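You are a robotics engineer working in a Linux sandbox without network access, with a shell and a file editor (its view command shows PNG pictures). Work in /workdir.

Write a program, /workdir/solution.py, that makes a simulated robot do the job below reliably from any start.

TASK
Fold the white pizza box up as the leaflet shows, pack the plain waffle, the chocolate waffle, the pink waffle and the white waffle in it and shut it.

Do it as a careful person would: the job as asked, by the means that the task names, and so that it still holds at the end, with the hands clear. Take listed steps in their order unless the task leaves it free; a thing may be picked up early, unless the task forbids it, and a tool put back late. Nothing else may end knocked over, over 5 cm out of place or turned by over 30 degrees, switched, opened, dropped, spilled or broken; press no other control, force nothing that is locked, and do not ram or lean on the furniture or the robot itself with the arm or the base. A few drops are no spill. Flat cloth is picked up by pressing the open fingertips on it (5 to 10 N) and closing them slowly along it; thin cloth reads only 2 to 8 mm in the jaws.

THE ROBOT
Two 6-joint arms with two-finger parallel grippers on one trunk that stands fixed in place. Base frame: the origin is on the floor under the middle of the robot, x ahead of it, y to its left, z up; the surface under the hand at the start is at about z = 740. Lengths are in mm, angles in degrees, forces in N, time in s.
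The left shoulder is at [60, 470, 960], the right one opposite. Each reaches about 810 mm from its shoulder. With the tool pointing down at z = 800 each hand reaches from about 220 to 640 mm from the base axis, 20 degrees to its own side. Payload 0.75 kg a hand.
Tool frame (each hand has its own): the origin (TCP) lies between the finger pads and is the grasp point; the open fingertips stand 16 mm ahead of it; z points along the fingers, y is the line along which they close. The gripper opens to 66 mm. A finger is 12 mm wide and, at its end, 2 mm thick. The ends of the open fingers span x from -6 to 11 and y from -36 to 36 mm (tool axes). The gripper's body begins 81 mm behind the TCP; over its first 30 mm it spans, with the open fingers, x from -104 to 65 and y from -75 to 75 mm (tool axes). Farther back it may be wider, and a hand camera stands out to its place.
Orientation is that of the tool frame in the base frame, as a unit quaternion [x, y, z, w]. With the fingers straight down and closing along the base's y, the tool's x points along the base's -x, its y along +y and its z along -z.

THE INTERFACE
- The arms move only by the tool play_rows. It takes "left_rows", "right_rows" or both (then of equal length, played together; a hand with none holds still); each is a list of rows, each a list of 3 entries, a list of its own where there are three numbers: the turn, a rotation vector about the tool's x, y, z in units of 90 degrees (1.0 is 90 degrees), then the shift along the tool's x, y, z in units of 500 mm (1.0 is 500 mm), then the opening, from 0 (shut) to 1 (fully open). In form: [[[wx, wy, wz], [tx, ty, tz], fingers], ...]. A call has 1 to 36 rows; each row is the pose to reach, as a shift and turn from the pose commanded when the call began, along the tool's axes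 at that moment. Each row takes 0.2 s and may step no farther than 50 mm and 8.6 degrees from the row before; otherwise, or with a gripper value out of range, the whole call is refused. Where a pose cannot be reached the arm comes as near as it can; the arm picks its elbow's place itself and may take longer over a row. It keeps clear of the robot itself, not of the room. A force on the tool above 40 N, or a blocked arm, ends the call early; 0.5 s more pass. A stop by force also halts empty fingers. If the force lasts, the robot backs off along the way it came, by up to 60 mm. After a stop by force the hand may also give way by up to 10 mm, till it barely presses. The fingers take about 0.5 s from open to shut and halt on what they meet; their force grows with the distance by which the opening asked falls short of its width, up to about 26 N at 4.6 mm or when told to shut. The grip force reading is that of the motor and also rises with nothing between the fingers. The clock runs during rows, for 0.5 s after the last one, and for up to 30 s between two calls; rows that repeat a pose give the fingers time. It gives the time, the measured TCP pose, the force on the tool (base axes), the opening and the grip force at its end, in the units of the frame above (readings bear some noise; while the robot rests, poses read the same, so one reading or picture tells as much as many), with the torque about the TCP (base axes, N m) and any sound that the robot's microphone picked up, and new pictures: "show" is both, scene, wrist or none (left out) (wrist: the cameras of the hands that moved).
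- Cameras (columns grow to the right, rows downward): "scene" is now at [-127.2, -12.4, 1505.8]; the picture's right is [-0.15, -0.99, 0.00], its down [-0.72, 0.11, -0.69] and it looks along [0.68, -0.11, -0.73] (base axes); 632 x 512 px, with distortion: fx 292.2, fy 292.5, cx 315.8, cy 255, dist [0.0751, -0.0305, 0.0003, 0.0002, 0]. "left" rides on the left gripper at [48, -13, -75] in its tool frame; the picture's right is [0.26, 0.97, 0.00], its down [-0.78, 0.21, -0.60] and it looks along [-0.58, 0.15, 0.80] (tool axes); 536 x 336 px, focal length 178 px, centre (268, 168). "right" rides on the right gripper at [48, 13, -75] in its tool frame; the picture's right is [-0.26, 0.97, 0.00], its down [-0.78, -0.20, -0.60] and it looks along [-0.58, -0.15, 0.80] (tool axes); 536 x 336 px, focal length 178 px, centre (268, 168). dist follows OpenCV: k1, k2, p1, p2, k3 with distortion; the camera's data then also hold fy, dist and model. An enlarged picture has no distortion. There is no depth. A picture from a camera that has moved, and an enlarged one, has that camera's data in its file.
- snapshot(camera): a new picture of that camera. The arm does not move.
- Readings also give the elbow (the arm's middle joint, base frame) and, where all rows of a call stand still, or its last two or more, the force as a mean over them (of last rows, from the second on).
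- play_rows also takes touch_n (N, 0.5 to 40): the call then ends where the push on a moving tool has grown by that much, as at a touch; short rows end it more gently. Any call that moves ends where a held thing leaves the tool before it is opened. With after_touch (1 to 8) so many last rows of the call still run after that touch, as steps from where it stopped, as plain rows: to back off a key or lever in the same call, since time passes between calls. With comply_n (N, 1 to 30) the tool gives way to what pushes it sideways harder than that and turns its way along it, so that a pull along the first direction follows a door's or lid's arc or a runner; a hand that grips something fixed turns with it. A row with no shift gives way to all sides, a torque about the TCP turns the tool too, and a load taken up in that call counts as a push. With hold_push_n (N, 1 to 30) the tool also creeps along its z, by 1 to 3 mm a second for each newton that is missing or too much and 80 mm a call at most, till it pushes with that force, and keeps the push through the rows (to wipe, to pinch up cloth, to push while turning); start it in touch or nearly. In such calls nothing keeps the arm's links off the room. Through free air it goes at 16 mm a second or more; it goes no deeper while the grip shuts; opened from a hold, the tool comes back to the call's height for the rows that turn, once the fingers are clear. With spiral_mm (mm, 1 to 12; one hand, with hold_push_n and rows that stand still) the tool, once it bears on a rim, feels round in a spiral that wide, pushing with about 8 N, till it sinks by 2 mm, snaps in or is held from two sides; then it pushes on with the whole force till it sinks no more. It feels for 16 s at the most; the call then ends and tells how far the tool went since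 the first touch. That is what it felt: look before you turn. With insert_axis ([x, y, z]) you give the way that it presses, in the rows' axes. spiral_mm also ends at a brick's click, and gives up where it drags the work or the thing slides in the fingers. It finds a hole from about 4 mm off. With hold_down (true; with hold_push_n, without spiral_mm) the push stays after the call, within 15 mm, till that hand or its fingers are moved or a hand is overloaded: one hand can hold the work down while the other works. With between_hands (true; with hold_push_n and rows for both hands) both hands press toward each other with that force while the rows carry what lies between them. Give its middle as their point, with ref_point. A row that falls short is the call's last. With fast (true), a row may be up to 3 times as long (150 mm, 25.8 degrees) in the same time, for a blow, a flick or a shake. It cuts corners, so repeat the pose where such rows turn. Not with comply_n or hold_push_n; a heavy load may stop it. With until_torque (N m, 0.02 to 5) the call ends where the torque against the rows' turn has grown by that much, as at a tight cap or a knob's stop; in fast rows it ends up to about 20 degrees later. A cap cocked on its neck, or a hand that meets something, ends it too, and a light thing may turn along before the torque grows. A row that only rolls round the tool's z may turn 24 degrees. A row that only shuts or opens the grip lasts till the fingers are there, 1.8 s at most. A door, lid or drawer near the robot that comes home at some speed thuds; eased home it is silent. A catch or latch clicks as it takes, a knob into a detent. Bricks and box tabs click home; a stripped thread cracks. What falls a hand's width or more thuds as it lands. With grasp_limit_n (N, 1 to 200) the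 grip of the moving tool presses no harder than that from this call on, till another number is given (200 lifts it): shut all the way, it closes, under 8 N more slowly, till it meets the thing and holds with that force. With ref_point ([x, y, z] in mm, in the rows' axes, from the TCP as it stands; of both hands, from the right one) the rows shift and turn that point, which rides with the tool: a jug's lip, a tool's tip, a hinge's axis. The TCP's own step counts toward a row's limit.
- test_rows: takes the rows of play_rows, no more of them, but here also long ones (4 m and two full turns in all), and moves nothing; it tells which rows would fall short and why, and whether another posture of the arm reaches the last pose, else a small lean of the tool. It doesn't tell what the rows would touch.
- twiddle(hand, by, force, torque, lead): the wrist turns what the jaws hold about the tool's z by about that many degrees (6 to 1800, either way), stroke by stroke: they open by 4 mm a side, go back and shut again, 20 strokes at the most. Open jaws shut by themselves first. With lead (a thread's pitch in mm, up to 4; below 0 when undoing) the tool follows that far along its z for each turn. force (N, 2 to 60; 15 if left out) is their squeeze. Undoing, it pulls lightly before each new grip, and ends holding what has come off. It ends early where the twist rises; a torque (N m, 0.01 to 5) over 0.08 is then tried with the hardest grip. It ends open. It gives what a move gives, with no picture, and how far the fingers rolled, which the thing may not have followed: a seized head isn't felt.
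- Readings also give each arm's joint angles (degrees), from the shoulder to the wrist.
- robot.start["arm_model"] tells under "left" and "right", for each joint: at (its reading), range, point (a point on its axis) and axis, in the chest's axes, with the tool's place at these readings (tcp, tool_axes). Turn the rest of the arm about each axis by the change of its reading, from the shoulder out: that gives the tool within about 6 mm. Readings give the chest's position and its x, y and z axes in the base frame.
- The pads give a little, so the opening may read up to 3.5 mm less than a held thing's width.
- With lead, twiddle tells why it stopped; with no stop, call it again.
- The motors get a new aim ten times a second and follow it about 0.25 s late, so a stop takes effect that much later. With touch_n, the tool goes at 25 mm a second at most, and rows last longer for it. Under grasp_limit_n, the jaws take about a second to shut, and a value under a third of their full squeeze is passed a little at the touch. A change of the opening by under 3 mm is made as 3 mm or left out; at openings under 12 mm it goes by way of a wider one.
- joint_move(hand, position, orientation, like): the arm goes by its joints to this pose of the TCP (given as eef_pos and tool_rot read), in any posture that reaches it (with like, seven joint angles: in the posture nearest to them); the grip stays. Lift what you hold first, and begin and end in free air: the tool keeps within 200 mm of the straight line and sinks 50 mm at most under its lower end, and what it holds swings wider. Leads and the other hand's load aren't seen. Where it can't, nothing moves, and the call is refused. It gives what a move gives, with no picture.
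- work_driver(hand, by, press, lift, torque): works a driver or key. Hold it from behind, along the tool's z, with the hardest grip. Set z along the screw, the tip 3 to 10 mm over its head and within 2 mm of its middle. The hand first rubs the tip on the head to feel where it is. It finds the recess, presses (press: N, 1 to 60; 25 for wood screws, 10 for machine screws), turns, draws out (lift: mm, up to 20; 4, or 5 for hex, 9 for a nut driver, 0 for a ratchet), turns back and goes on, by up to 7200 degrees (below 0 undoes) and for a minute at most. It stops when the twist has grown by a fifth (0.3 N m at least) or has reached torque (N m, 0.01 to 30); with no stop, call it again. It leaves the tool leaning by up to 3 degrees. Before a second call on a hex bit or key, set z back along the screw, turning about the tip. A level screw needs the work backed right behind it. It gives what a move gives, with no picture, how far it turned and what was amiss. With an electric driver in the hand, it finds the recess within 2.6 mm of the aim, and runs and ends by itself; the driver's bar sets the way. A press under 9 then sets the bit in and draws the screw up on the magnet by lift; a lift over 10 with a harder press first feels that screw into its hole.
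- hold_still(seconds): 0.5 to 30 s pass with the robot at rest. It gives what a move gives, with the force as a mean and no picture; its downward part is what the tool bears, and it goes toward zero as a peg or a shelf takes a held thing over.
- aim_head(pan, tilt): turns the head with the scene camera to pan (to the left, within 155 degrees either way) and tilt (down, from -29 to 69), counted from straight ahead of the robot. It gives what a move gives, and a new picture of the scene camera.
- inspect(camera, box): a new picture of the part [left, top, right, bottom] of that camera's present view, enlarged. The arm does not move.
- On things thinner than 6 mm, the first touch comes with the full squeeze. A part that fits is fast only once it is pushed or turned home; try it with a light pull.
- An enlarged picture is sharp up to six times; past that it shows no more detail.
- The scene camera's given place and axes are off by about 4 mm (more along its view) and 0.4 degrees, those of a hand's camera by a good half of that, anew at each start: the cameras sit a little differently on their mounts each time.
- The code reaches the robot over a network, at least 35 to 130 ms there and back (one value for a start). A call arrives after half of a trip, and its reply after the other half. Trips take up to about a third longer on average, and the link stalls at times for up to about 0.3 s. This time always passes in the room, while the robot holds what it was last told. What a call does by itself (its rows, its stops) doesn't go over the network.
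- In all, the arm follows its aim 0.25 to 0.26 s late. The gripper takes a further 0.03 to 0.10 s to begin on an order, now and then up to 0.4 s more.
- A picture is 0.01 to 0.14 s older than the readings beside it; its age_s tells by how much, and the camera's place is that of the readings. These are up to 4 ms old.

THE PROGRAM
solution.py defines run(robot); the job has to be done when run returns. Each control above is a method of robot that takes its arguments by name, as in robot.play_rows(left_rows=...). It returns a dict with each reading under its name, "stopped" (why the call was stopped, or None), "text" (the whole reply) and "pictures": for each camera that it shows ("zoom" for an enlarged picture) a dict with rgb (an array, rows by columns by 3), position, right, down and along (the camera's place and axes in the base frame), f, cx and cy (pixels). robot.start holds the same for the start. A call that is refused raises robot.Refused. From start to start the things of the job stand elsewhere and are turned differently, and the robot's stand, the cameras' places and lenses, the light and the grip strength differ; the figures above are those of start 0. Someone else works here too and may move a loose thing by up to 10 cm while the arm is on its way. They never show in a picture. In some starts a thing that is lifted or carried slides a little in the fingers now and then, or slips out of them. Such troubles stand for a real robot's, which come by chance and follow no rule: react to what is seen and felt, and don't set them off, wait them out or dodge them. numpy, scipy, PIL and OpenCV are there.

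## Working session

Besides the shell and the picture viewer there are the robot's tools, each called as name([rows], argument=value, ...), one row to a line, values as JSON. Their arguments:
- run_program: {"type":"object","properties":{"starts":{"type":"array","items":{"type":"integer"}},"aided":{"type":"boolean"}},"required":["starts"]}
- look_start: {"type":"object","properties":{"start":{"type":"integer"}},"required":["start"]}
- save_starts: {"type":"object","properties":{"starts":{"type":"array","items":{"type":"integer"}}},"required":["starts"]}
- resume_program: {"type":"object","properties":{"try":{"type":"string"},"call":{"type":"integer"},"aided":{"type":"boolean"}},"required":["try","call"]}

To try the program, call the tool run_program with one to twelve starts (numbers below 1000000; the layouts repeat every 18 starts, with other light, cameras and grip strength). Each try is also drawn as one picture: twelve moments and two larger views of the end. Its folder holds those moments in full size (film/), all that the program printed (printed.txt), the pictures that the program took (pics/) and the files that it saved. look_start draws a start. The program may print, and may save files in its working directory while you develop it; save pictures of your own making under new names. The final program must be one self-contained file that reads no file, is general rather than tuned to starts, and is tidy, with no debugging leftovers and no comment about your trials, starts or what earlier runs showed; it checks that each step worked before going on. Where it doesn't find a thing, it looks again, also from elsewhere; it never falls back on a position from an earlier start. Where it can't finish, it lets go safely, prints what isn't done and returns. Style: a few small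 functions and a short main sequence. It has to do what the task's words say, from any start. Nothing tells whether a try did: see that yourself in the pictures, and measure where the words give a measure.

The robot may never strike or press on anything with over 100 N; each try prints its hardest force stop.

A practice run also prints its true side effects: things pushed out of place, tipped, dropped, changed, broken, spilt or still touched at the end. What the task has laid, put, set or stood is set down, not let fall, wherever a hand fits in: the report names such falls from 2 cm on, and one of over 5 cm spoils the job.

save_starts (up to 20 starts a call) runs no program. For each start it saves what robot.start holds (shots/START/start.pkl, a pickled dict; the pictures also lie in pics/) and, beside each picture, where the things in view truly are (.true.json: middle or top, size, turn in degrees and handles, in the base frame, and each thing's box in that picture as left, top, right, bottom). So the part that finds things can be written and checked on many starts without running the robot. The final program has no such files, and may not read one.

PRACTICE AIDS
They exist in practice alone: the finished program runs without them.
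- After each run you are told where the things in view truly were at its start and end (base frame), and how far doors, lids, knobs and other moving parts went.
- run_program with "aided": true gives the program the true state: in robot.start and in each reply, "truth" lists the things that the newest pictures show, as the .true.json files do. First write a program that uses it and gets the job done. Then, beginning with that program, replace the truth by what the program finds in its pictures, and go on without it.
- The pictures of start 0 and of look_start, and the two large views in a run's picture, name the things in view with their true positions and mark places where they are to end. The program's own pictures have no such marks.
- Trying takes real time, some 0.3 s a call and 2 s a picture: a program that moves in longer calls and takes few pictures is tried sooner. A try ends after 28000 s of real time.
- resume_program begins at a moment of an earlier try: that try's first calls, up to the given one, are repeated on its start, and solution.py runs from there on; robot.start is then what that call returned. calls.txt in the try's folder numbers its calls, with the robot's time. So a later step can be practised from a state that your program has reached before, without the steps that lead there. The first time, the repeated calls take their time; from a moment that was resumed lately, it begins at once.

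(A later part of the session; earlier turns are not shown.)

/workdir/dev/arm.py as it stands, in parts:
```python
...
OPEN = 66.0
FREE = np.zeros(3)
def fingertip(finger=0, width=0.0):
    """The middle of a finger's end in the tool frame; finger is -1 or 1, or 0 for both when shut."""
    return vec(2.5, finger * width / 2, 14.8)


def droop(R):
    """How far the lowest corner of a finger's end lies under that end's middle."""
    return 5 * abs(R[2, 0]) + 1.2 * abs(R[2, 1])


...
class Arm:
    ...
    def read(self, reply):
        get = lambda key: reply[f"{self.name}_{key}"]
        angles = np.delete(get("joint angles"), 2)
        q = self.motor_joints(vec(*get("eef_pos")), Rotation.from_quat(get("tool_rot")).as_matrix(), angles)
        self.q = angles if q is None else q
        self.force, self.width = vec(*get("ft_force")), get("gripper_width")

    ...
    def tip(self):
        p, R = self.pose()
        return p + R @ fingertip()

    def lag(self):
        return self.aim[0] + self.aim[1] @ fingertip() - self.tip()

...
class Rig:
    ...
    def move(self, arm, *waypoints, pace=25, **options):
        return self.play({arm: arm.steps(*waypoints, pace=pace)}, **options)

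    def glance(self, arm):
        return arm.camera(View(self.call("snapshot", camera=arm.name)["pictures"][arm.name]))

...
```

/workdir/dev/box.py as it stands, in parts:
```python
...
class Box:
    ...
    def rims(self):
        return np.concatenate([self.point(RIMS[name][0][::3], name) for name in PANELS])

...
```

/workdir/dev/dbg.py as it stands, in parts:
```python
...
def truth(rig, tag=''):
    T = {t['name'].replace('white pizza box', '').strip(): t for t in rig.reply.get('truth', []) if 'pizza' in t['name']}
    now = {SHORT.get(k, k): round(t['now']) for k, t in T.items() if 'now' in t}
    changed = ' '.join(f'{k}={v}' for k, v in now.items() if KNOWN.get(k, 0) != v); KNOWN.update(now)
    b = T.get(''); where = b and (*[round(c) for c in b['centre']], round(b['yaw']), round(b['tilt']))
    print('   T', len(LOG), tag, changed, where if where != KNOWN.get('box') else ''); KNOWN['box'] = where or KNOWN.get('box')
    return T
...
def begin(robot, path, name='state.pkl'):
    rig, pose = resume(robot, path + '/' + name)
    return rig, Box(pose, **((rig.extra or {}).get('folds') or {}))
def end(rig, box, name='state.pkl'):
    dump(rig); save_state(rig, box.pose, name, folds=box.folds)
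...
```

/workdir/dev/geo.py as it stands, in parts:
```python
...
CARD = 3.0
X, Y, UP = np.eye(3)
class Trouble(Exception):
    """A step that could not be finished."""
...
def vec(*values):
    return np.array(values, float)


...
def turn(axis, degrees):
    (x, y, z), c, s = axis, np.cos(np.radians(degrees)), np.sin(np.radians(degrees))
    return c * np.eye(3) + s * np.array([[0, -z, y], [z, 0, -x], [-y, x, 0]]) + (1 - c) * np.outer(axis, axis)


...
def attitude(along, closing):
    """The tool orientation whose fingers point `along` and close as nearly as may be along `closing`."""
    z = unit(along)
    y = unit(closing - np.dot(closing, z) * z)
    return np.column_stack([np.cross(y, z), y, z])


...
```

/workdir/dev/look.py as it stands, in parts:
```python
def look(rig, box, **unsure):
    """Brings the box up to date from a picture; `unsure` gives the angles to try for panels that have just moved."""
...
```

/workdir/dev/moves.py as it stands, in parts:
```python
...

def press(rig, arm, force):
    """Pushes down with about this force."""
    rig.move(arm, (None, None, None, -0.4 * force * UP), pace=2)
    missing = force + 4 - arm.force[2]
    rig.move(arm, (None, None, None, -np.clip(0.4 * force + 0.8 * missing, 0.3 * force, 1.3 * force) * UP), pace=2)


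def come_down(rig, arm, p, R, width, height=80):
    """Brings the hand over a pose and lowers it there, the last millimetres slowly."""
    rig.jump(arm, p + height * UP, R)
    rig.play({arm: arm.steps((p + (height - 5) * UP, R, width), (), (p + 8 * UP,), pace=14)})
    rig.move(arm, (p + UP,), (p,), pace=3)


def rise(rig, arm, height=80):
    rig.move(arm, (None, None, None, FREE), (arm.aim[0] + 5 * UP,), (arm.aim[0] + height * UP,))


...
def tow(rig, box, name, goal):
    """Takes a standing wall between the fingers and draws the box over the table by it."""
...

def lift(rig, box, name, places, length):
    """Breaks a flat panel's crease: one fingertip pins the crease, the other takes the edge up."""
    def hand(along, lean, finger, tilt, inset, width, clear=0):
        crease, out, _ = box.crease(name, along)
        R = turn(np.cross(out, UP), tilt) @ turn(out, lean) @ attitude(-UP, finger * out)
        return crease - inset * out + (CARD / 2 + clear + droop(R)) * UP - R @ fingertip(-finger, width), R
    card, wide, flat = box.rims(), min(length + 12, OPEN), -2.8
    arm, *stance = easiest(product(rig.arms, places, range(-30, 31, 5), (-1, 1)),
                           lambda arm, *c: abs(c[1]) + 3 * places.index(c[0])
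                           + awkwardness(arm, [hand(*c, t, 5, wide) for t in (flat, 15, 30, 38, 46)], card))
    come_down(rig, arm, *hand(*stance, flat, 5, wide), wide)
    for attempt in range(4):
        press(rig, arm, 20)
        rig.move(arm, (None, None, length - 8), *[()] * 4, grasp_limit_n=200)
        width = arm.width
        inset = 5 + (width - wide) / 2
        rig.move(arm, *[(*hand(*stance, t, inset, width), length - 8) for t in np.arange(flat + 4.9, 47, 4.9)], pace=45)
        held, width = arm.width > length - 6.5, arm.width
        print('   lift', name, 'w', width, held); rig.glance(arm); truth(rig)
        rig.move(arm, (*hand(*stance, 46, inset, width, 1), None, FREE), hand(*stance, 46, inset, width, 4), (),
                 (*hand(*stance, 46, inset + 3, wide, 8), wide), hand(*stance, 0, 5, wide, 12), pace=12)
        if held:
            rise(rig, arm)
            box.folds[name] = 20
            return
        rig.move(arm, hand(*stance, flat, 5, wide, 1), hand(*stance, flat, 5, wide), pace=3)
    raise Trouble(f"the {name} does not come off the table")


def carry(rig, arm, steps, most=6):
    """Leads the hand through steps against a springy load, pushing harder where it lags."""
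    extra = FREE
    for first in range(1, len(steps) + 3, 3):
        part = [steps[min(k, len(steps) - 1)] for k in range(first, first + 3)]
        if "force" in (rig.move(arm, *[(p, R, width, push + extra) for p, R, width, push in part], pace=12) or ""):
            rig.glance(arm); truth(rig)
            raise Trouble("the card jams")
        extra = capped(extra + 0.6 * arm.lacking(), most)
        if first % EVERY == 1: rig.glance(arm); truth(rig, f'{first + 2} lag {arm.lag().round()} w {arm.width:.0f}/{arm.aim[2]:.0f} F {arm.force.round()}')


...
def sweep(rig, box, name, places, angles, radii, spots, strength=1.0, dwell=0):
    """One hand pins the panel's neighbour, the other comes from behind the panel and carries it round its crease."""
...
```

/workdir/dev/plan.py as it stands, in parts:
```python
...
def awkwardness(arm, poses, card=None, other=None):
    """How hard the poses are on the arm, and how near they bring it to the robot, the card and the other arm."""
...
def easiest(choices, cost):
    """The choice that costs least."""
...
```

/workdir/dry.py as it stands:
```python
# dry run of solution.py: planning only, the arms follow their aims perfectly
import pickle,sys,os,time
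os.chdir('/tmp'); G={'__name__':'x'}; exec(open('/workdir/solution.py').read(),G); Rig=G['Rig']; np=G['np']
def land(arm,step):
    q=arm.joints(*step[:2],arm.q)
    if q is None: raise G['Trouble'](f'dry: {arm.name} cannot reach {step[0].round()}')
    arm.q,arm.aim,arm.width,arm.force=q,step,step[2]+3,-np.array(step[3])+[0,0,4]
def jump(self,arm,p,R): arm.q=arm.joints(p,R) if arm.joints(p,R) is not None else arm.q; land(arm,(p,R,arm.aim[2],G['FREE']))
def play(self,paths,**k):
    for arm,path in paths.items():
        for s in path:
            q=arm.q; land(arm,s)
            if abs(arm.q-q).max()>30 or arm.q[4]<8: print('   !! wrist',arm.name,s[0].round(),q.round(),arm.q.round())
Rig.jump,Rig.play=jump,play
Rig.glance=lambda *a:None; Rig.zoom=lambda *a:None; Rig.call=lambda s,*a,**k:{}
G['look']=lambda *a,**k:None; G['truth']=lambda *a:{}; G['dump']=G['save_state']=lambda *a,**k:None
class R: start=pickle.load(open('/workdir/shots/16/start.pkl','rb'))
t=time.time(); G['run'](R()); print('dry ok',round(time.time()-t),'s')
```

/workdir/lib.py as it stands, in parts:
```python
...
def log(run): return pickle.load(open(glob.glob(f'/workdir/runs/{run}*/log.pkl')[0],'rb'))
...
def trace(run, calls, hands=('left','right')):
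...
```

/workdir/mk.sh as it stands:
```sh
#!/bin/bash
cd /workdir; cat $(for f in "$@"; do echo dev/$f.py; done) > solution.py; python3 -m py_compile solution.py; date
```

resume_program(try="041_start16", call=375, aided=true)

```text
start 16: the program ran to its end; ended at 560 s after 27 calls; force stops 0; side effects: none; picture: runs/042_start16/film.png
truly, at the start (base frame, mm): white pizza box middle [408.0, 100.0, 741.0], turned 178.0 degrees; plain waffle middle [346.0, -306.0, 760.0], turned -92.0 degrees; white pizza box inside top [408.0, 98.0, 743.0], turned 178.0 degrees; chocolate waffle middle [430.0, -314.0, 760.0], turned -99.0 degrees; pink waffle middle [513.0, -322.0, 760.0], turned -93.0 degrees; white waffle middle [597.0, -330.0, 760.0], turned -97.0 degrees; power valve middle [350.0, -453.0, 792.0], turned -90.0 degrees; power valve middle [415.0, -453.0, 792.0], turned -90.0 degrees; power valve middle [480.0, -453.0, 792.0], turned -90.0 degrees; waffle board middle [472.0, -318.0, 745.0], turned -95.0 degrees; rectifier valve middle [415.0, -518.0, 792.0], turned -90.0 degrees; small valve middle [260.0, -445.0, 778.0], turned -90.0 degrees; white pizza box back wall middle [404.0, -4.0, 741.0], turned to -0.0 degrees (shut 90.0, open 0.0); white pizza box right back ear middle [273.0, 2.0, 741.0], turned to 0.0 degrees (shut 90.0, open 0.0); white pizza box right side middle [277.0, 105.0, 741.0], turned to 0.0 degrees (shut 90.0, open 0.0); small valve middle [350.0, -518.0, 778.0], turned -90.0 degrees
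truly, at the end (base frame, mm): white pizza box middle [399.0, 120.0, 741.0], turned 177.0 degrees; white pizza box inside top [399.0, 118.0, 743.0], turned 177.0 degrees; chocolate waffle middle [430.0, -314.0, 760.0], turned -99.0 degrees; pink waffle middle [513.0, -322.0, 760.0], turned -93.0 degrees; white waffle middle [597.0, -330.0, 760.0], turned -97.0 degrees; white pizza box inner wall middle [403.0, 192.0, 768.0], turned to 100.0 degrees (shut 90.0, open 0.0); white pizza box front wall middle [403.0, 199.0, 767.0], turned to 89.5 degrees (shut 90.0, open 0.0); white pizza box wall top middle [403.0, 196.0, 792.0], turned to 79.0 degrees (shut 90.0, open 0.0); white pizza box right front ear middle [325.0, 200.0, 767.0], turned to 89.9 degrees (shut 90.0, open 0.0); white pizza box right side middle [292.0, 126.0, 767.0], turned to 88.5 degrees (shut 90.0, open 0.0); white pizza box left side middle [506.0, 114.0, 767.0], turned to 88.8 degrees (shut 90.0, open 0.0); white pizza box right back ear middle [316.0, 49.0, 767.0], turned to 90.9 degrees (shut 90.0, open 0.0); white pizza box left back ear middle [474.0, 38.0, 767.0], turned to 85.4 degrees (shut 90.0, open 0.0); white pizza box back wall middle [393.0, 16.0, 741.0], turned to 0.0 degrees (shut 90.0, open 0.0); side brush middle [396.0, 389.0, 747.0], turned -90.0 degrees; ball castor middle [282.0, 368.0, 753.0], turned -90.0 degrees
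truly, parts that move: white pizza box back wall turns from 90 (shut) to 0 (open) degrees: -0 at the start, -0.8 to 1.3 on the way, 0 at the end; white pizza box right back ear turns from 90 (shut) to 0 (open) degrees: 0 at the start, 0 to 91 on the way, 90.9 at the end; white pizza box right side turns from 90 (shut) to 0 (open) degrees: 0 at the start, 0 to 88.8 on the way, 88.5 at the end; white pizza box front wall turns from 90 (shut) to 0 (open) degrees: 90.6 at the start, 89.5 to 90.6 on the way, 89.5 at the end; white pizza box inner wall turns from 90 (shut) to 0 (open) degrees: 122 at the start, 96.9 to 122 on the way, 100 at the end; white pizza box wall top turns from 90 (shut) to 0 (open) degrees: 57.3 at the start, 57.3 to 83.2 on the way, 79 at the end; white pizza box left back ear turns from 90 (shut) to 0 (open) degrees: 85.7 at the start, 85.4 to 85.7 on the way, 85.4 at the end; white pizza box left side turns from 90 (shut) to 0 (open) degrees: 88.7 at the start, 88.4 to 88.8 on the way, 88.8 at the end
   start [90.0, 70.7, 109.5] w 8.2 F [ 0.6 -1.5 27.3] tip [ 83.8 -71.   50.9]
[  0.   0. -24.]
   TEXT 2 heard: click, click
   11 [89.6, 82.6, 97.9] w 11.2 F [ 0.  -2.1 23.6] tip [ 84.  -69.5  47.6]
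   push 27 [89.6, 83.2, 97.3] w 11.6 F [ 0.5  0.4 28.2] tip [ 83.9 -69.4  47.3]
   push 30 [89.5, 82.2, 96.9] w 11.2 F [ 4.1  6.7 26.9] tip [ 83.9 -64.5  36. ]
   push 33 [89.5, 82.2, 96.9] w 11.2 F [ 3.7  7.  28.2] tip [ 83.4 -63.8  35.3]
   width 0 [89.6, 82.3, 98.2] w 8.2 F [ 3.6  6.  29.9] tip [ 83.5 -63.2  34.7]
   width 12 [89.5, 80.6, 98.5] w 12.2 F [ 3.2  5.1 27.7] tip [ 83.  -61.5  31.5]
   width 0 [89.6, 80.8, 99.7] w 8.2 F [ 3.1  4.5 28. ] tip [ 82.8 -61.2  31. ]
   width 12 [89.5, 79.0, 100.0] w 12.2 F [ 3.5  3.8 26.1] tip [ 79.2 -57.8  26.6]
   free [89.5, 79.0, 100.0] w 12.2 F [ 3.6  7.9 -3.5] tip [ 85.9 -75.6  57. ]
   off [89.5, 79.0, 100.0] w 12.2 F [ 4.1 10.2 -4.6] tip [ 84.3 -75.2  76. ]
   20 [89.5, 79.0, 100.0] w 20.1 F [ 3.5  9.  -4. ] tip [ 84.3 -75.   76.1]
   40 [89.5, 79.0, 100.0] w 40.1 F [ 3.7  9.6 -3.2] tip [ 84.3 -74.9  76.4]
STATE state.pkl at call 402
```

```bash
cd /workdir
grep -n -E "lift|STOP|easiest" runs/034_start16/printed.txt | head -40; python3 - <<'E'
exec(open('/workdir/lib.py').read())
trace('034',range(4,30),('left',))
trace('034',range(4,30),('right',))
E
```

```text
2:   easiest 0 ['.', 0, 0, -1]
3:   STOP 7 stopped in row 2 (left hand): the force on the tool passed its limit at 40 N (the readings are from after the stop); the commanded pose is now the measured one
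4:   lift right side w 42.8 False
6:   STOP 14 stopped in row 2 (left hand): the force on the tool passed its limit at 40 N (the readings are from after the stop); the commanded pose is now the measured one
7:   lift right side w 42.8 False
9:   lift right side w 45.6 True
19:   easiest 0 ['.', 0, 0, -1]
22:   easiest 19 ['.', -30, 0, 1]
23:   lift left side w 40.5 False
25:   STOP 76 stopped in row 2 (left hand): the force on the tool passed its limit at 40 N (the readings are from after the stop); the commanded pose is now the measured one
26:   lift left side w 42.8 False
28:   STOP 83 stopped in row 2 (left hand): the force on the tool passed its limit at 40 N (the readings are from after the stop); the commanded pose is now the measured one
29:   lift left side w 42.2 False
31:   lift left side w 44.9 True
56:   easiest 10 ['.', 0, -30, -1]
73:   easiest 0 ['.', 0, 0, -1]
76:   easiest 0 ['.', 0, 0, 1]
77:   lift liner w 42.8 True
81:   easiest 0 ['.', 0, -1]
4 play_ left tip [281.4 106.3 742.1] err [ 0.2 -0.2  0.6] F [-1.6  3.4  2.1] w 62.9 q [ 60.  34. 101.  -5.  46. -31.]
5 play_ left tip [281.2 106.8 741.3] err [-0.2  0.2 -0.2] F [ 2.  -2.6  9.5] w 63.2 q [ 60.  34. 101.  -5.  46. -31.]
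6 play_ left tip [281.4 107.  741.4] err [ 0.   0.4 -0.1] F [ 4.2 -5.3 21.8] w 63.2 q [ 60.  34. 102.  -5.  46. -31.]
7 play_ left tip [280.6 106.6 741.6] err [0. 0. 0.] F [-0.5  0.1  2. ] w 43.5 q [ 60.  34. 102.  -5.  46. -31.]
8 play_ left tip [291.2 104.7 765.8] err [ 3.1 -1.6  6.4] F [-5.3  6.2  1.4] w 42.8 q [ 44.  57.  64.  26.  99. -56.]
10 play_ left tip [282.6 104.  761.6] err [ 1.3 -2.4  6.6] F [ 3.6 -5.9 -3.9] w 62.6 q [ 59.  33. 100.  -2.  51. -34.]
11 play_ left tip [283.9 105.8 748.1] err [ 2.4 -0.7  6.5] F [ 0.2 -1.   2.5] w 62.6 q [ 60.  33. 102.  -5.  46. -31.]
12 play_ left tip [280.7 110.  742. ] err [-0.5  3.4  0.4] F [ 0.5 -0.3  1.8] w 62.6 q [ 60.  34. 102.  -5.  46. -31.]
13 play_ left tip [280.5 110.9 741.6] err [-0.8  4.3  0. ] F [ 0.3  1.6 23.6] w 62.9 q [ 60.  34. 102.  -5.  46. -31.]
14 play_ left tip [281.8 110.9 741.8] err [0. 0. 0.] F [-0.7  0.8  1.6] w 43.9 q [ 60.  34. 102.  -5.  46. -31.]
15 play_ left tip [292.1 104.9 765.4] err [ 3.9 -1.4  5.9] F [-6.1  6.6  1.8] w 42.8 q [ 44.  57.  63.  26.  99. -55.]
17 play_ left tip [283.3 103.4 761.9] err [ 1.9 -3.   6.9] F [ 3.6 -6.3 -3.2] w 62.6 q [ 59.  33.  99.  -2.  51. -34.]
18 play_ left tip [283.1 105.2 747.1] err [ 1.8 -1.4  5.6] F [-0.1  0.8  3.1] w 62.6 q [ 60.  34. 101.  -5.  47. -31.]
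19 play_ left tip [280.8 108.2 741.6] err [-0.4  1.6  0. ] F [ 1.1 -1.3  2.7] w 62.6 q [ 60.  34. 102.  -5.  46. -31.]
20 play_ left tip [281.  108.6 741.4] err [-0.3  2.  -0.2] F [ 1.4 -1.9 19.6] w 62.6 q [ 60.  34. 102.  -5.  46. -30.]
21 play_ left tip [283.1 109.5 741.5] err [ 1.8  2.9 -0. ] F [ 0.6 -0.4 21.2] w 47.3 q [ 60.  34. 102.  -5.  46. -31.]
22 play_ left tip [291.4 107.  760.9] err [2.5 0.4 0.2] F [-5.   3.  21.5] w 45.6 q [ 45.  58.  63.  25.  99. -55.]
24 play_ left tip [283.5 103.8 761.2] err [ 2.2 -2.6  6.2] F [ 3.6 -5.7 -2.2] w 62.6 q [ 59.  33.  99.  -2.  51. -34.]
25 play_ left tip [283.3 104.2 840.1] err [ 1.9 -2.3  5.1] F [-0.4  0.1 -4.2] w 62.6 q [ 59.  24.  97.  -2.  62. -34.]
26 joint left tip [292.9 398.2 996.4] err [ 2.8 -1.8  1.4] F [ 4.6 -1.7  1.1] w 62.6 q [ 19. -27. 125.  -3.  75.   3.]
28 joint left tip [291.6 399.6 995.8] err [ 1.4 -0.4  0.8] F [ 3.9 -1.4  3.1] w 62.6 q [ 18. -27. 126.  -3.  75.   3.]
29 play_ left tip [291.4 399.6 995.6] err [ 1.2 -0.3  0.7] F [ 3.4 -1.8  1.1] w 62.6 q [ 18. -27. 126.  -3.  75.   3.]
4 play_ right tip [ 291.6 -399.3  995.4] err [1.5 0.6 0.4] F [2.3 1.4 0.6] w 66.0 q [ 16. -29. 127.   1.  73.   5.]
5 play_ right tip [ 291.5 -399.3  995.3] err [1.4 0.6 0.3] F [2.2 0.9 0.4] w 66.0 q [ 16. -29. 127.   1.  73.   5.]
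6 play_ right tip [ 291.4 -399.3  995.3] err [1.3 0.6 0.3] F [2.5 1.8 0.2] w 66.0 q [ 16. -29. 127.   1.  73.   5.]
7 play_ right tip [ 291.5 -399.3  995.3] err [1.4 0.6 0.3] F [0.9 0.2 0.6] w 66.0 q [ 16. -29. 127.   1.  73.   5.]
8 play_ right tip [ 291.5 -399.3  995.2] err [1.4 0.6 0.2] F [ 0.8 -0.6  1.3] w 66.0 q [ 16. -29. 127.   1.  73.   5.]
10 play_ right tip [ 291.5 -399.2  995. ] err [1.4 0.7 0. ] F [0.7 0.7 1.7] w 66.0 q [ 16. -29. 127.   1.  73.   5.]
11 play_ right tip [ 291.5 -399.2  995. ] err [1.4 0.7 0. ] F [1.2 0.4 0.7] w 66.0 q [ 16. -29. 127.   1.  73.   5.]
12 play_ right tip [ 291.5 -399.2  995. ] err [1.4 0.7 0. ] F [ 1.  -0.1  0.8] w 66.0 q [ 16. -29. 127.   1.  73.   5.]
13 play_ right tip [ 291.5 -399.   994.8] err [ 1.4  0.9 -0.2] F [-0.2 -0.1  0.1] w 66.0 q [ 16. -29. 127.   1.  73.   5.]
14 play_ right tip [ 291.5 -399.   994.8] err [ 1.4  0.9 -0.2] F [ 0.3 -0.3  1.4] w 66.0 q [ 16. -29. 127.   1.  73.   5.]
15 play_ right tip [ 291.5 -399.   994.8] err [ 1.4  0.9 -0.2] F [0.9 0.4 0.6] w 66.0 q [ 16. -29. 127.   1.  73.   5.]
17 play_ right tip [ 291.5 -398.9  994.8] err [ 1.4  1.  -0.2] F [ 0.5  0.6 -0.4] w 66.0 q [ 16. -29. 127.   1.  73.   5.]
18 play_ right tip [ 291.5 -398.9  994.7] err [ 1.4  1.  -0.3] F [-0.5 -0.3  0.4] w 66.0 q [ 16. -29. 127.   1.  73.   5.]
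19 play_ right tip [ 291.6 -398.9  994.7] err [ 1.5  1.  -0.3] F [-0.2  0.4  0.2] w 66.0 q [ 16. -29. 127.   1.  73.   5.]
20 play_ right tip [ 291.6 -398.9  994.7] err [ 1.5  1.  -0.3] F [0.  0.1 0.9] w 66.0 q [ 16. -29. 127.   1.  73.   5.]
21 play_ right tip [ 291.7 -398.8  994.7] err [ 1.5  1.2 -0.2] F [-0.1  0.   0.4] w 66.0 q [ 17. -29. 127.   1.  73.   6.]
22 play_ right tip [ 291.7 -398.8  994.7] err [ 1.5  1.2 -0.2] F [-0.3  1.2 -0.2] w 66.0 q [ 17. -29. 127.   1.  73.   6.]
24 play_ right tip [ 291.7 -398.8  994.7] err [ 1.5  1.2 -0.2] F [0.1 0.4 0.6] w 66.0 q [ 17. -29. 127.   1.  73.   6.]
25 play_ right tip [ 291.7 -398.8  994.7] err [ 1.5  1.2 -0.2] F [ 0.3 -0.9  0.1] w 66.0 q [ 17. -29. 127.   1.  73.   6.]
26 joint right tip [ 291.7 -398.8  994.7] err [ 1.5  1.2 -0.2] F [-0.5  0.2 -0.5] w 66.0 q [ 17. -29. 127.   1.  73.   6.]
28 joint right tip [414.  71. 832.] err [-1.5 -0.3  7.5] F [-4.  -5.2  1.7] w 66.0 q [52. 45. 69. 22. 36. 43.]
29 play_ right tip [414.9  71.4 752.7] err [-0.4  0.2  0.2] F [-4.7 -4.7  2.2] w 0.0 q [52. 53. 69. 28. 29. 36.]
```

View /workdir/runs/042_start16/film.png

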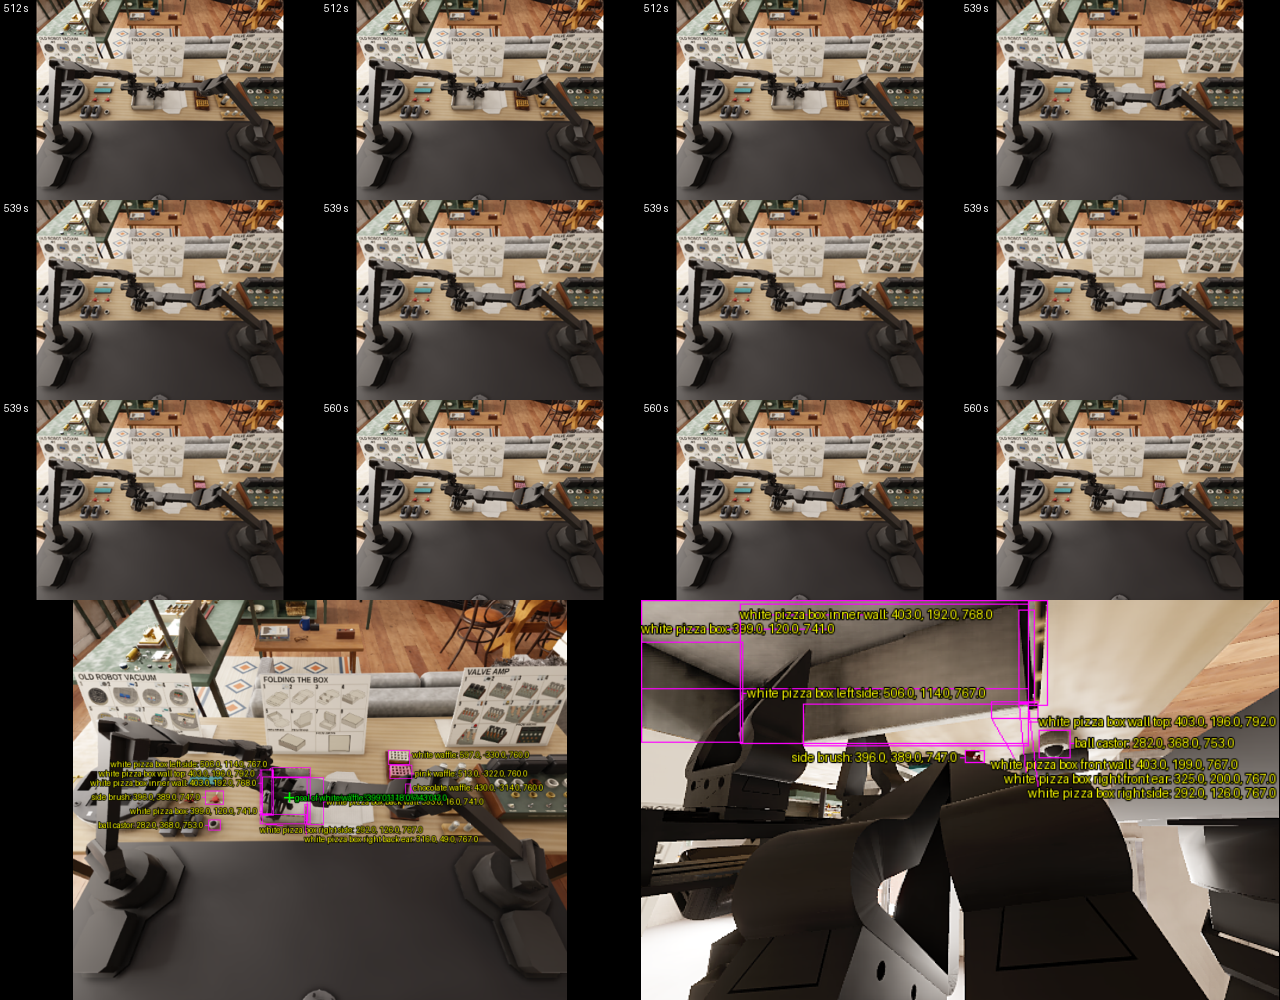

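```bash
cd /workdir && python3 - <<'E'
s=open('/workdir/dev/moves.py').read()
s=s.replace('''        rig.move(arm, (None, None, length - 8), *[()] * 4, grasp_limit_n=200)
''','''        closing = [(*hand(*stance, flat, 5, max(width, length + 5)), width) for width in np.linspace(wide, length - 8, 7)[1:]]
        rig.move(arm, *[step for step in closing for _ in range(2)], (), (), grasp_limit_n=200)
        print('   closed', arm.width, arm.force)
''')
s=s.replace('''        inset = 5 + (width - wide) / 2
''','''        inset = 5 + (width - length - 5) / 2
''')
open('/workdir/dev/moves.py','w').write(s)
E
cat > dev/e21.py <<'E'


def tuck(rig, box, name, length, spots):
    lift(rig, box, name, [0, 15, -15], length); look(rig, box, **{name: range(0, 40, 4)})
    sweep(rig, box, name, [0, 20, -20], (5, 48, 90, 170), (length + 2.5, length - 4.5, length - 7, length - 10), spots, dwell=2)
    look(rig, box, **{name: range(20, 120, 4)})


def run(robot):
    rig, box = begin(robot, '042_start16', 'state.pkl')
    box.folds.update(front=90, ledge=80, liner=100)
    try:
        rise(rig, rig.right); rig.move(rig.right, (rig.right.aim[0] - 100 * Y,)); rise(rig, rig.left)
        look(rig, box)
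        tow(rig, box, 'right side', vec(435, 160, 180)); look(rig, box)
        tuck(rig, box, 'right wing', 42, [(0, 200), (0, 170), (-30, 200)]); end(rig, box, 's0.pkl')
        tow(rig, box, 'left side', vec(385, 140, 180)); look(rig, box)
        tuck(rig, box, 'left wing', 42, [(0, 200), (0, 170), (30, 200)])
        tuck(rig, box, 'flap', 41, [(0, 200), (0, 170), (30, 200)])
    finally:
        end(rig, box)
E
./mk.sh geo cam blank arm calib box look plan moves dbg e21 && python3 dry.py
```

```text
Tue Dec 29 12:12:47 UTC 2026
   !! wrist right [331. 186. 826.] [ 22.  -1. 102.  -0.  80.  22.] [ 67.  56.  55.   1.  23. -12.]
   !! wrist left [422. 193. 768.] [55. 33. 52. -0. 97. 55.] [38. 38. 92. -2. 54. 37.]
   easiest 0 ['.', 0, 0, -1]
   grip 3.0
   easiest 14 ['.', 0, -10, 1]
   closed 37.0 [ 0.   0.  21.6]
   lift right wing w 37.0 True
   costs [18, 21, 32, 26, 68, 21]
   leans [array([-11.,  11.]), array([-11.,  11.]), array([-19.,  11.]), array([-22.,  11.])] [-1.   0.  -0.2]
   easiest 6 ['.', 0, -20, -1]
   grip 3.0
   easiest 23 ['.', 15, 10, -1]
   closed 37.0 [ 0.   0.  21.6]
   lift left wing w 37.0 True
   costs [999, 999, 89, 26, 25, 36]
   leans [array([ 11., -44.]), array([ 11., -35.]), array([ 11., -25.]), array([ 11., -16.])] [-0.  -0.7 -0.7]
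   easiest 10 ['.', 15, 5, 1]
   closed 36.0 [ 0.   0.  21.6]
   lift flap w 36.0 True
   costs [999, 192, 999, 63, 54, 51]
   leans [array([  0., -11.]), array([  0., -11.]), array([  0., -11.]), array([  0., -11.])] [-0.  -1.  -0.2]
dry ok 10 s
```

resume_program(try="042_start16", call=402, aided=true)

```text
start 16: the program crashed; ended at 732 s after 92 calls; force stops 0; side effects: waffle box lid is still touched; picture: runs/043_start16/film.png
truly, at the start (base frame, mm): white pizza box middle [408.0, 100.0, 741.0], turned 178.0 degrees; plain waffle middle [346.0, -306.0, 760.0], turned -92.0 degrees; white pizza box inside top [408.0, 98.0, 743.0], turned 178.0 degrees; chocolate waffle middle [430.0, -314.0, 760.0], turned -99.0 degrees; pink waffle middle [513.0, -322.0, 760.0], turned -93.0 degrees; white waffle middle [597.0, -330.0, 760.0], turned -97.0 degrees; power valve middle [350.0, -453.0, 792.0], turned -90.0 degrees; power valve middle [415.0, -453.0, 792.0], turned -90.0 degrees; power valve middle [480.0, -453.0, 792.0], turned -90.0 degrees; waffle board middle [472.0, -318.0, 745.0], turned -95.0 degrees; rectifier valve middle [415.0, -518.0, 792.0], turned -90.0 degrees; small valve middle [260.0, -445.0, 778.0], turned -90.0 degrees; white pizza box back wall middle [404.0, -4.0, 741.0], turned to -0.0 degrees (shut 90.0, open 0.0); white pizza box right back ear middle [273.0, 2.0, 741.0], turned to 0.0 degrees (shut 90.0, open 0.0); white pizza box right side middle [277.0, 105.0, 741.0], turned to 0.0 degrees (shut 90.0, open 0.0); small valve middle [350.0, -518.0, 778.0], turned -90.0 degrees
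truly, at the end (base frame, mm): white pizza box middle [362.0, 134.0, 742.0], turned -177.0 degrees; plain waffle middle [346.0, -306.0, 760.0], turned -92.0 degrees; white pizza box inside top [362.0, 132.0, 743.0], turned -177.0 degrees; chocolate waffle middle [430.0, -314.0, 760.0], turned -99.0 degrees; pink waffle middle [513.0, -322.0, 760.0], turned -93.0 degrees; white waffle middle [597.0, -330.0, 760.0], turned -97.0 degrees; white pizza box left lid wing middle [494.0, -66.0, 742.0], turned to 0.0 degrees (shut 90.0, open 0.0); white pizza box lid middle [373.0, -69.0, 741.0], turned to 0.1 degrees (shut 90.0, open 0.0); white pizza box lid flap middle [378.0, -164.0, 742.0], turned to 0.1 degrees (shut 90.0, open 0.0); white pizza box left back ear middle [445.0, 60.0, 767.0], turned to 85.3 degrees (shut 90.0, open 0.0); white pizza box back wall middle [368.0, 29.0, 742.0], turned to -0.1 degrees (shut 90.0, open 0.0); waffle board middle [472.0, -318.0, 745.0], turned -95.0 degrees; white pizza box right lid wing middle [275.0, -78.0, 760.0], turned to 99.8 degrees (shut 90.0, open 0.0); white pizza box left side middle [469.0, 139.0, 767.0], turned to 89.0 degrees (shut 90.0, open 0.0); box leaflet middle [729.0, 17.0, 873.0], turned -90.0 degrees; wheel unit middle [282.0, 436.0, 769.0], turned -90.0 degrees
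truly, parts that move: white pizza box back wall turns from 90 (shut) to 0 (open) degrees: -0 at the start, -0.3 to 1.3 on the way, -0.1 at the end; white pizza box right back ear turns from 90 (shut) to 0 (open) degrees: 0 at the start, 0 to 91 on the way, 90.8 at the end; white pizza box right side turns from 90 (shut) to 0 (open) degrees: 0 at the start, 0 to 89.5 on the way, 89.5 at the end; white pizza box inner wall turns from 90 (shut) to 0 (open) degrees: 109.5 at the start, 96.9 to 109.5 on the way, 100 at the end; white pizza box front wall turns from 90 (shut) to 0 (open) degrees: 90 at the start, 89.5 to 90 on the way, 89.5 at the end; white pizza box wall top turns from 90 (shut) to 0 (open) degrees: 70.7 at the start, 70.7 to 83.2 on the way, 79 at the end; white pizza box right front ear turns from 90 (shut) to 0 (open) degrees: 89.6 at the start, 89.6 to 89.9 on the way, 89.6 at the end; white pizza box left side turns from 90 (shut) to 0 (open) degrees: 88.4 at the start, 88.4 to 89 on the way, 89 at the end
   LOOK 408 0.82 [405.1 120.4 176.8] front=89 ledge=80 liner=99 rs=87 rfe=89 rbe=91 ls=89 lfe=100 lbe=86 | off [ 6.1  0.4 -0.2] 
   easiest 0 ['.', 0, 0, -1]
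   grip 2.0
   LOOK 417 0.80 [435.1 159.4 178.8] front=89 ledge=81 liner=98 rs=88 rfe=89 rbe=91 ls=89 lfe=103 lbe=86 | off [ 6.1  0.4 -0.2] 
   easiest 12 ['.', 0, -10, 1]
   closed 37.7 [-3.5 -5.  19.1]
   lift right wing w 37.4 True
   T 23  Rw=50 RBe=91 Rs=90 LBe=85 (429, 159, 742, 179, 0)
   LOOK 429 0.80 [435.8 160.1 179.2] front=89 ledge=81 liner=98 rs=88 rfe=89 rbe=91 rw=21 ls=89 lfe=102 lbe=86 | off [5.8 0.1 0.2] 
   costs [18, 20, 32, 25, 66, 21]
   leans [array([-11.,  11.]), array([-11.,  11.]), array([-11.,  11.]), array([-17.,  11.])] [-1.   0.  -0.2]
   T 37 3 lag [4. 0. 2.] w 0/0 F [-1.  1. -5.] Rw=31 Ls=89 (430, 160, 742, 179, 0)
   T 46 dwell F [-1.7 11.9 13.4] Rw=172 iw=100 (429, 159, 742, 179, 0)
   LOOK 454 0.82 [435.3 159.8 179.3] front=89 ledge=84 liner=99 rs=88 rfe=89 rbe=91 rw=98 ls=89 lfe=102 lbe=86 | off [6.3 0.8 0.3] 
STATE s0.pkl at call 454
   easiest 6 ['.', 0, -20, -1]
   grip 1.7
   LOOK 463 0.78 [386.  139.1 179.8] front=89 ledge=85 liner=98 rs=88 rfe=89 rbe=92 rw=97 ls=89 lfe=101 lbe=86 | off [ 6.   0.1 -0.2] 
   easiest 23 ['.', 15, 10, -1]
   closed 35.4 [3.1 4.  8.2]
   lift left wing w 32.0 False
   T 69  Rw=100 (378, 137, 742, 179, 0)
   closed 36.7 [-3.1 -1.2 11.1]
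   lift left wing w 32.0 False
   T 76   (372, 136, 742, -180, 0)
   closed 36.0 [3.6 3.1 8.5]
   lift left wing w 32.0 False
   T 83   (370, 136, 742, -179, 0)
   closed 36.0 [ 4.5  3.6 10.1]
   lift left wing w 31.6 False
   T 90   (366, 134, 742, -178, 0)
STATE state.pkl at call 494
Traceback (most recent call last):
  File "solution.py", line 1071, in run
    tuck(rig, box, 'left wing', 42, [(0, 200), (0, 170), (30, 200)])
    ~~~~^^^^^^^^^^^^^^^^^^^^^^^^^^^^^^^^^^^^^^^^^^^^^^^^^^^^^^^^^^^^
  File "solution.py", line 1057, in tuck
    lift(rig, box, name, [0, 15, -15], length); look(rig, box, **{name: range(0, 40, 4)})
    ~~~~^^^^^^^^^^^^^^^^^^^^^^^^^^^^^^^^^^^^^^
  File "solution.py", line 876, in lift
    raise Trouble(f"the {name} does not come off the table")
<run_path>.Trouble: the left wing does not come off the table
```

```bash
cd /workdir && python3 - <<'E'
exec(open('/workdir/lib.py').read())
trace('043',range(17,25),('right',))
trace('043',range(62,85),('right',))
L=log('043')
from glob import glob
print(sorted(glob('/workdir/runs/043_start16/pics/*png')))
E
```

```text
17 play_ right tip [304.6 -58.  748.6] err [-1.6 -1.9 -2. ] F [0.8 0.1 1.9] w 54.1 q [ 58.  36.  98.   7.  38. -32.]
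18 play_ right tip [306.1 -56.  742.9] err [-0.1  0.1  0.3] F [-2.  -4.5  3.2] w 54.1 q [ 58.  37.  97.   7.  37. -31.]
19 play_ right tip [306.6 -55.6 742.5] err [ 0.2  0.3 -0.1] F [ 2.7  3.7 13.6] w 54.1 q [ 58.  37.  97.   7.  36. -31.]
20 play_ right tip [306.6 -55.7 742.5] err [ 0.2  0.2 -0.1] F [ 2.8  4.8 15.4] w 54.1 q [ 58.  37.  97.   7.  36. -31.]
21 play_ right tip [306.7 -56.  742.8] err [-3.1  0.2  0. ] F [-3.5 -5.  19.1] w 37.7 q [ 58.  37.  97.   7.  38. -33.]
22 play_ right tip [315.7 -55.6 758.8] err [-0.1  0.8  1. ] F [-2.8  0.1 19.2] w 37.4 q [ 43.  60.  60.  39.  90. -50.]
24 play_ right tip [304.3 -56.7 755.5] err [-1.9 -0.6 -0.4] F [ 4.   4.8 -3.1] w 53.7 q [ 57.  36.  96.  11.  41. -35.]
62 joint right tip [509.6 -94.9 830.2] err [-0.1 -0.6  7.6] F [-6.6 -5.5  1.5] w 0.0 q [ 36.  51.  50.  12.  76. -52.]
63 play_ right tip [508.1 -95.  750.3] err [-1.4 -0.7 -0.3] F [1.2 0.5 1.7] w 53.7 q [ 36.  58.  53.  13.  67. -54.]
64 play_ right tip [509.6 -94.1 743.2] err [0.  0.3 0.6] F [-7.3 -5.1  2. ] w 53.7 q [ 36.  59.  52.  13.  66. -54.]
65 play_ right tip [509.7 -94.2 742.8] err [0.1 0.2 0.2] F [ 4.7  4.8 13.2] w 53.7 q [ 36.  59.  52.  13.  66. -54.]
66 play_ right tip [509.6 -94.2 742.7] err [0.  0.2 0.1] F [ 3.2  4.4 21. ] w 53.4 q [ 36.  59.  52.  12.  66. -54.]
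67 play_ right tip [505.7 -97.2 743.4] err [-0.4 -2.8  0.6] F [3.1 4.  8.2] w 35.4 q [ 36.  58.  55.  12.  65. -54.]
68 play_ right tip [497.2 -97.6 755.5] err [-3.3 -3.1 -1.6] F [-4.8 -3.4 23.2] w 32.0 q [ 50.  43.  97. -88.  27.  41.]
70 play_ right tip [510.  -95.8 756. ] err [ 0.3 -1.5  0.1] F [-6.3 -5.   0.8] w 53.7 q [ 36.  55.  57.  11.  63. -53.]
71 play_ right tip [509.9 -93.8 743.4] err [0.3 0.5 0.8] F [-8.4 -6.2  1.9] w 53.7 q [ 36.  59.  53.  12.  66. -54.]
72 play_ right tip [509.8 -93.8 742.9] err [0.3 0.6 0.3] F [0.  0.3 8.6] w 53.4 q [ 36.  59.  52.  12.  67. -54.]
73 play_ right tip [510.1 -94.1 742.7] err [0.5 0.3 0.1] F [ 4.6  4.5 23. ] w 53.4 q [ 36.  59.  52.  12.  66. -54.]
74 play_ right tip [503.7 -95.6 743.2] err [-2.4 -1.1  0.4] F [-3.1 -1.2 11.1] w 36.7 q [ 36.  58.  55.  12.  65. -54.]
75 play_ right tip [495.  -96.3 755. ] err [-5.2 -1.8 -2.5] F [-2.2 -0.5 23.1] w 32.0 q [ 50.  43.  97. -88.  27.  42.]
77 play_ right tip [510.1 -95.  756.4] err [ 0.4 -0.7  0.5] F [-7.7 -5.6  1.6] w 54.1 q [ 37.  55.  57.  11.  63. -53.]
78 play_ right tip [510.5 -93.9 743.3] err [0.9 0.4 0.7] F [-8.  -6.   2.3] w 54.1 q [ 36.  59.  52.  12.  66. -54.]
79 play_ right tip [510.4 -94.1 742.9] err [0.8 0.2 0.3] F [ 0.3  1.8 10.8] w 53.4 q [ 36.  59.  52.  12.  66. -54.]
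80 play_ right tip [510.2 -94.2 742.7] err [0.6 0.1 0.1] F [ 5.6  5.6 18.9] w 53.4 q [ 36.  59.  52.  12.  66. -54.]
81 play_ right tip [503.9 -95.8 743.5] err [-2.2 -1.3  0.7] F [3.6 3.1 8.5] w 36.0 q [ 36.  57.  55.  12.  65. -54.]
82 play_ right tip [495.1 -96.1 755.6] err [-5.2 -1.7 -1.7] F [-6.  -5.  25.5] w 32.0 q [ 50.  43.  97. -88.  27.  42.]
84 play_ right tip [510.3 -95.5 755.7] err [ 0.8 -1.2 -0.2] F [-6.8 -5.3  1.7] w 53.4 q [ 36.  55.  56.  11.  63. -53.]
['/workdir/runs/043_start16/pics/455_left.png', '/workdir/runs/043_start16/pics/461_zoom.png', '/workdir/runs/043_start16/pics/471_zoom.png', '/workdir/runs/043_start16/pics/480_right.png', '/workdir/runs/043_start16/pics/484_zoom.png', '/workdir/runs/043_start16/pics/494_left.png', '/workdir/runs/043_start16/pics/504_left.png', '/workdir/runs/043_start16/pics/510_zoom.png', '/workdir/runs/043_start16/pics/519_zoom.png', '/workdir/runs/043_start16/pics/528_right.png', '/workdir/runs/043_start16/pics/535_right.png', '/workdir/runs/043_start16/pics/543_right.png', '/workdir/runs/043_start16/pics/550_right.png']
```

```bash
cd /workdir && python3 - <<'E'
s=open('/workdir/dev/moves.py').read()
old=s[s.index('def press('):s.index('def come_down')]
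new='''def press(rig, arm, force):
    """Pushes down with about this force; the joints' friction adds a few newtons to the reading."""
    push = max(0.5 * force, -arm.aim[3][2])
    for _ in range(3):
        rig.move(arm, (None, None, None, -push * UP), (), pace=2)
        missing = force + 4 - arm.force[2]
        if abs(missing) < 3:
            break
        push = np.clip(push + 0.8 * missing, 0.2 * force, 1.4 * force)


'''
s=s.replace(old,new)
old=s[s.index('def lift('):s.index('def carry')]
new='''def pinch_up(rig, box, name, places, length, level):
    """One fingertip pins a flat panel's crease, the other takes its edge up; tells whether the edge stayed in the grip."""
    def hand(along, lean, finger, tilt, inset, width, clear=0):
        crease, out, _ = box.crease(name, along)
        R = turn(np.cross(out, UP), tilt) @ turn(out, lean) @ attitude(-UP, finger * out)
        return crease - inset * out + (CARD / 2 + clear + droop(R)) * UP - R @ fingertip(-finger, width), R
    card, wide = box.rims(), min(length + 16, OPEN)
    arm, *stance = easiest(product(rig.arms, places, range(-30, 31, 5), (-1, 1)),
                           lambda arm, *c: abs(c[1]) + 3 * places.index(c[0])
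                           + awkwardness(arm, [hand(*c, t, 5, wide) for t in (level, 15, 30, 38, 46)], card))
    come_down(rig, arm, *hand(*stance, level, 8, wide), wide)
    press(rig, arm, 10)
    rig.move(arm, *[(*hand(*stance, level, 8, width), width) for width in np.linspace(wide, length + 4, 4)[1:].repeat(2)], (),
             grasp_limit_n=200)
    print('   light', arm.width - length - 4, arm.force, arm.lag().round(1))
    inset = 8 + (arm.tip() - arm.aim[0] - arm.aim[1] @ fingertip()) @ -box.crease(name)[1]
    rig.move(arm, hand(*stance, level, inset, length + 4))
    press(rig, arm, 24)
    rig.move(arm, hand(*stance, level + 1.5, inset, length + 4), (*hand(*stance, level + 2.5, inset, length + 2), length), (),
             (*hand(*stance, level + 4, inset - 1, length), length - 4), ())
    print('   firm', arm.width - length + 4, arm.force, arm.lag().round(1))
    rig.move(arm, *[(*hand(*stance, t, inset - 2, length - 1), length - 7) for t in np.arange(6.8, 47, 4.9)], pace=45)
    held, width = arm.width > length - 5.5, arm.width
    print('   lift', name, 'w', width - length + 7, held, arm.force); rig.glance(arm); truth(rig)
    rig.move(arm, (*hand(*stance, 46, inset - 2, width, 1), None, FREE), hand(*stance, 46, inset - 2, width, 4), (),
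             (*hand(*stance, 46, inset + 1, wide, 8), wide), hand(*stance, 0, 5, wide, 12), pace=12)
    rise(rig, arm)
    return held


def lift(rig, box, name, places, length):
    """Breaks a flat panel's crease, so that a finger gets under it."""
    for level in (-3.2, -2.4, -4, -3.2, -2.4, -4):
        pinch_up(rig, box, name, places, length, level)
        look(rig, box, **{name: range(0, 40, 4)})
        if box.folds[name] > 12:
            return
    raise Trouble(f"the {name} does not come off the table")


'''
s=s.replace(old,new)
open('/workdir/dev/moves.py','w').write(s)
E
cat > dev/e22.py <<'E'


def tuck(rig, box, name, length, spots):
    lift(rig, box, name, [0, 15, -15], length)
    sweep(rig, box, name, [0, 20, -20], (5, 48, 90, 170), (length + 2.5, length - 4.5, length - 7, length - 10), spots, dwell=2)
    look(rig, box, **{name: range(20, 120, 4)})


def run(robot):
    rig, box = begin(robot, '043_start16', 's0.pkl')
    try:
        tow(rig, box, 'left side', vec(385, 140, 180)); look(rig, box)
        tuck(rig, box, 'left wing', 42, [(0, 200), (0, 170), (30, 200)]); end(rig, box, 's0.pkl')
        tuck(rig, box, 'flap', 41, [(0, 200), (0, 170), (30, 200)])
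    finally:
        end(rig, box)
E
./mk.sh geo cam blank arm calib box look plan moves dbg e22
```

```text
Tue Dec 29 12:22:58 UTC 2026
```

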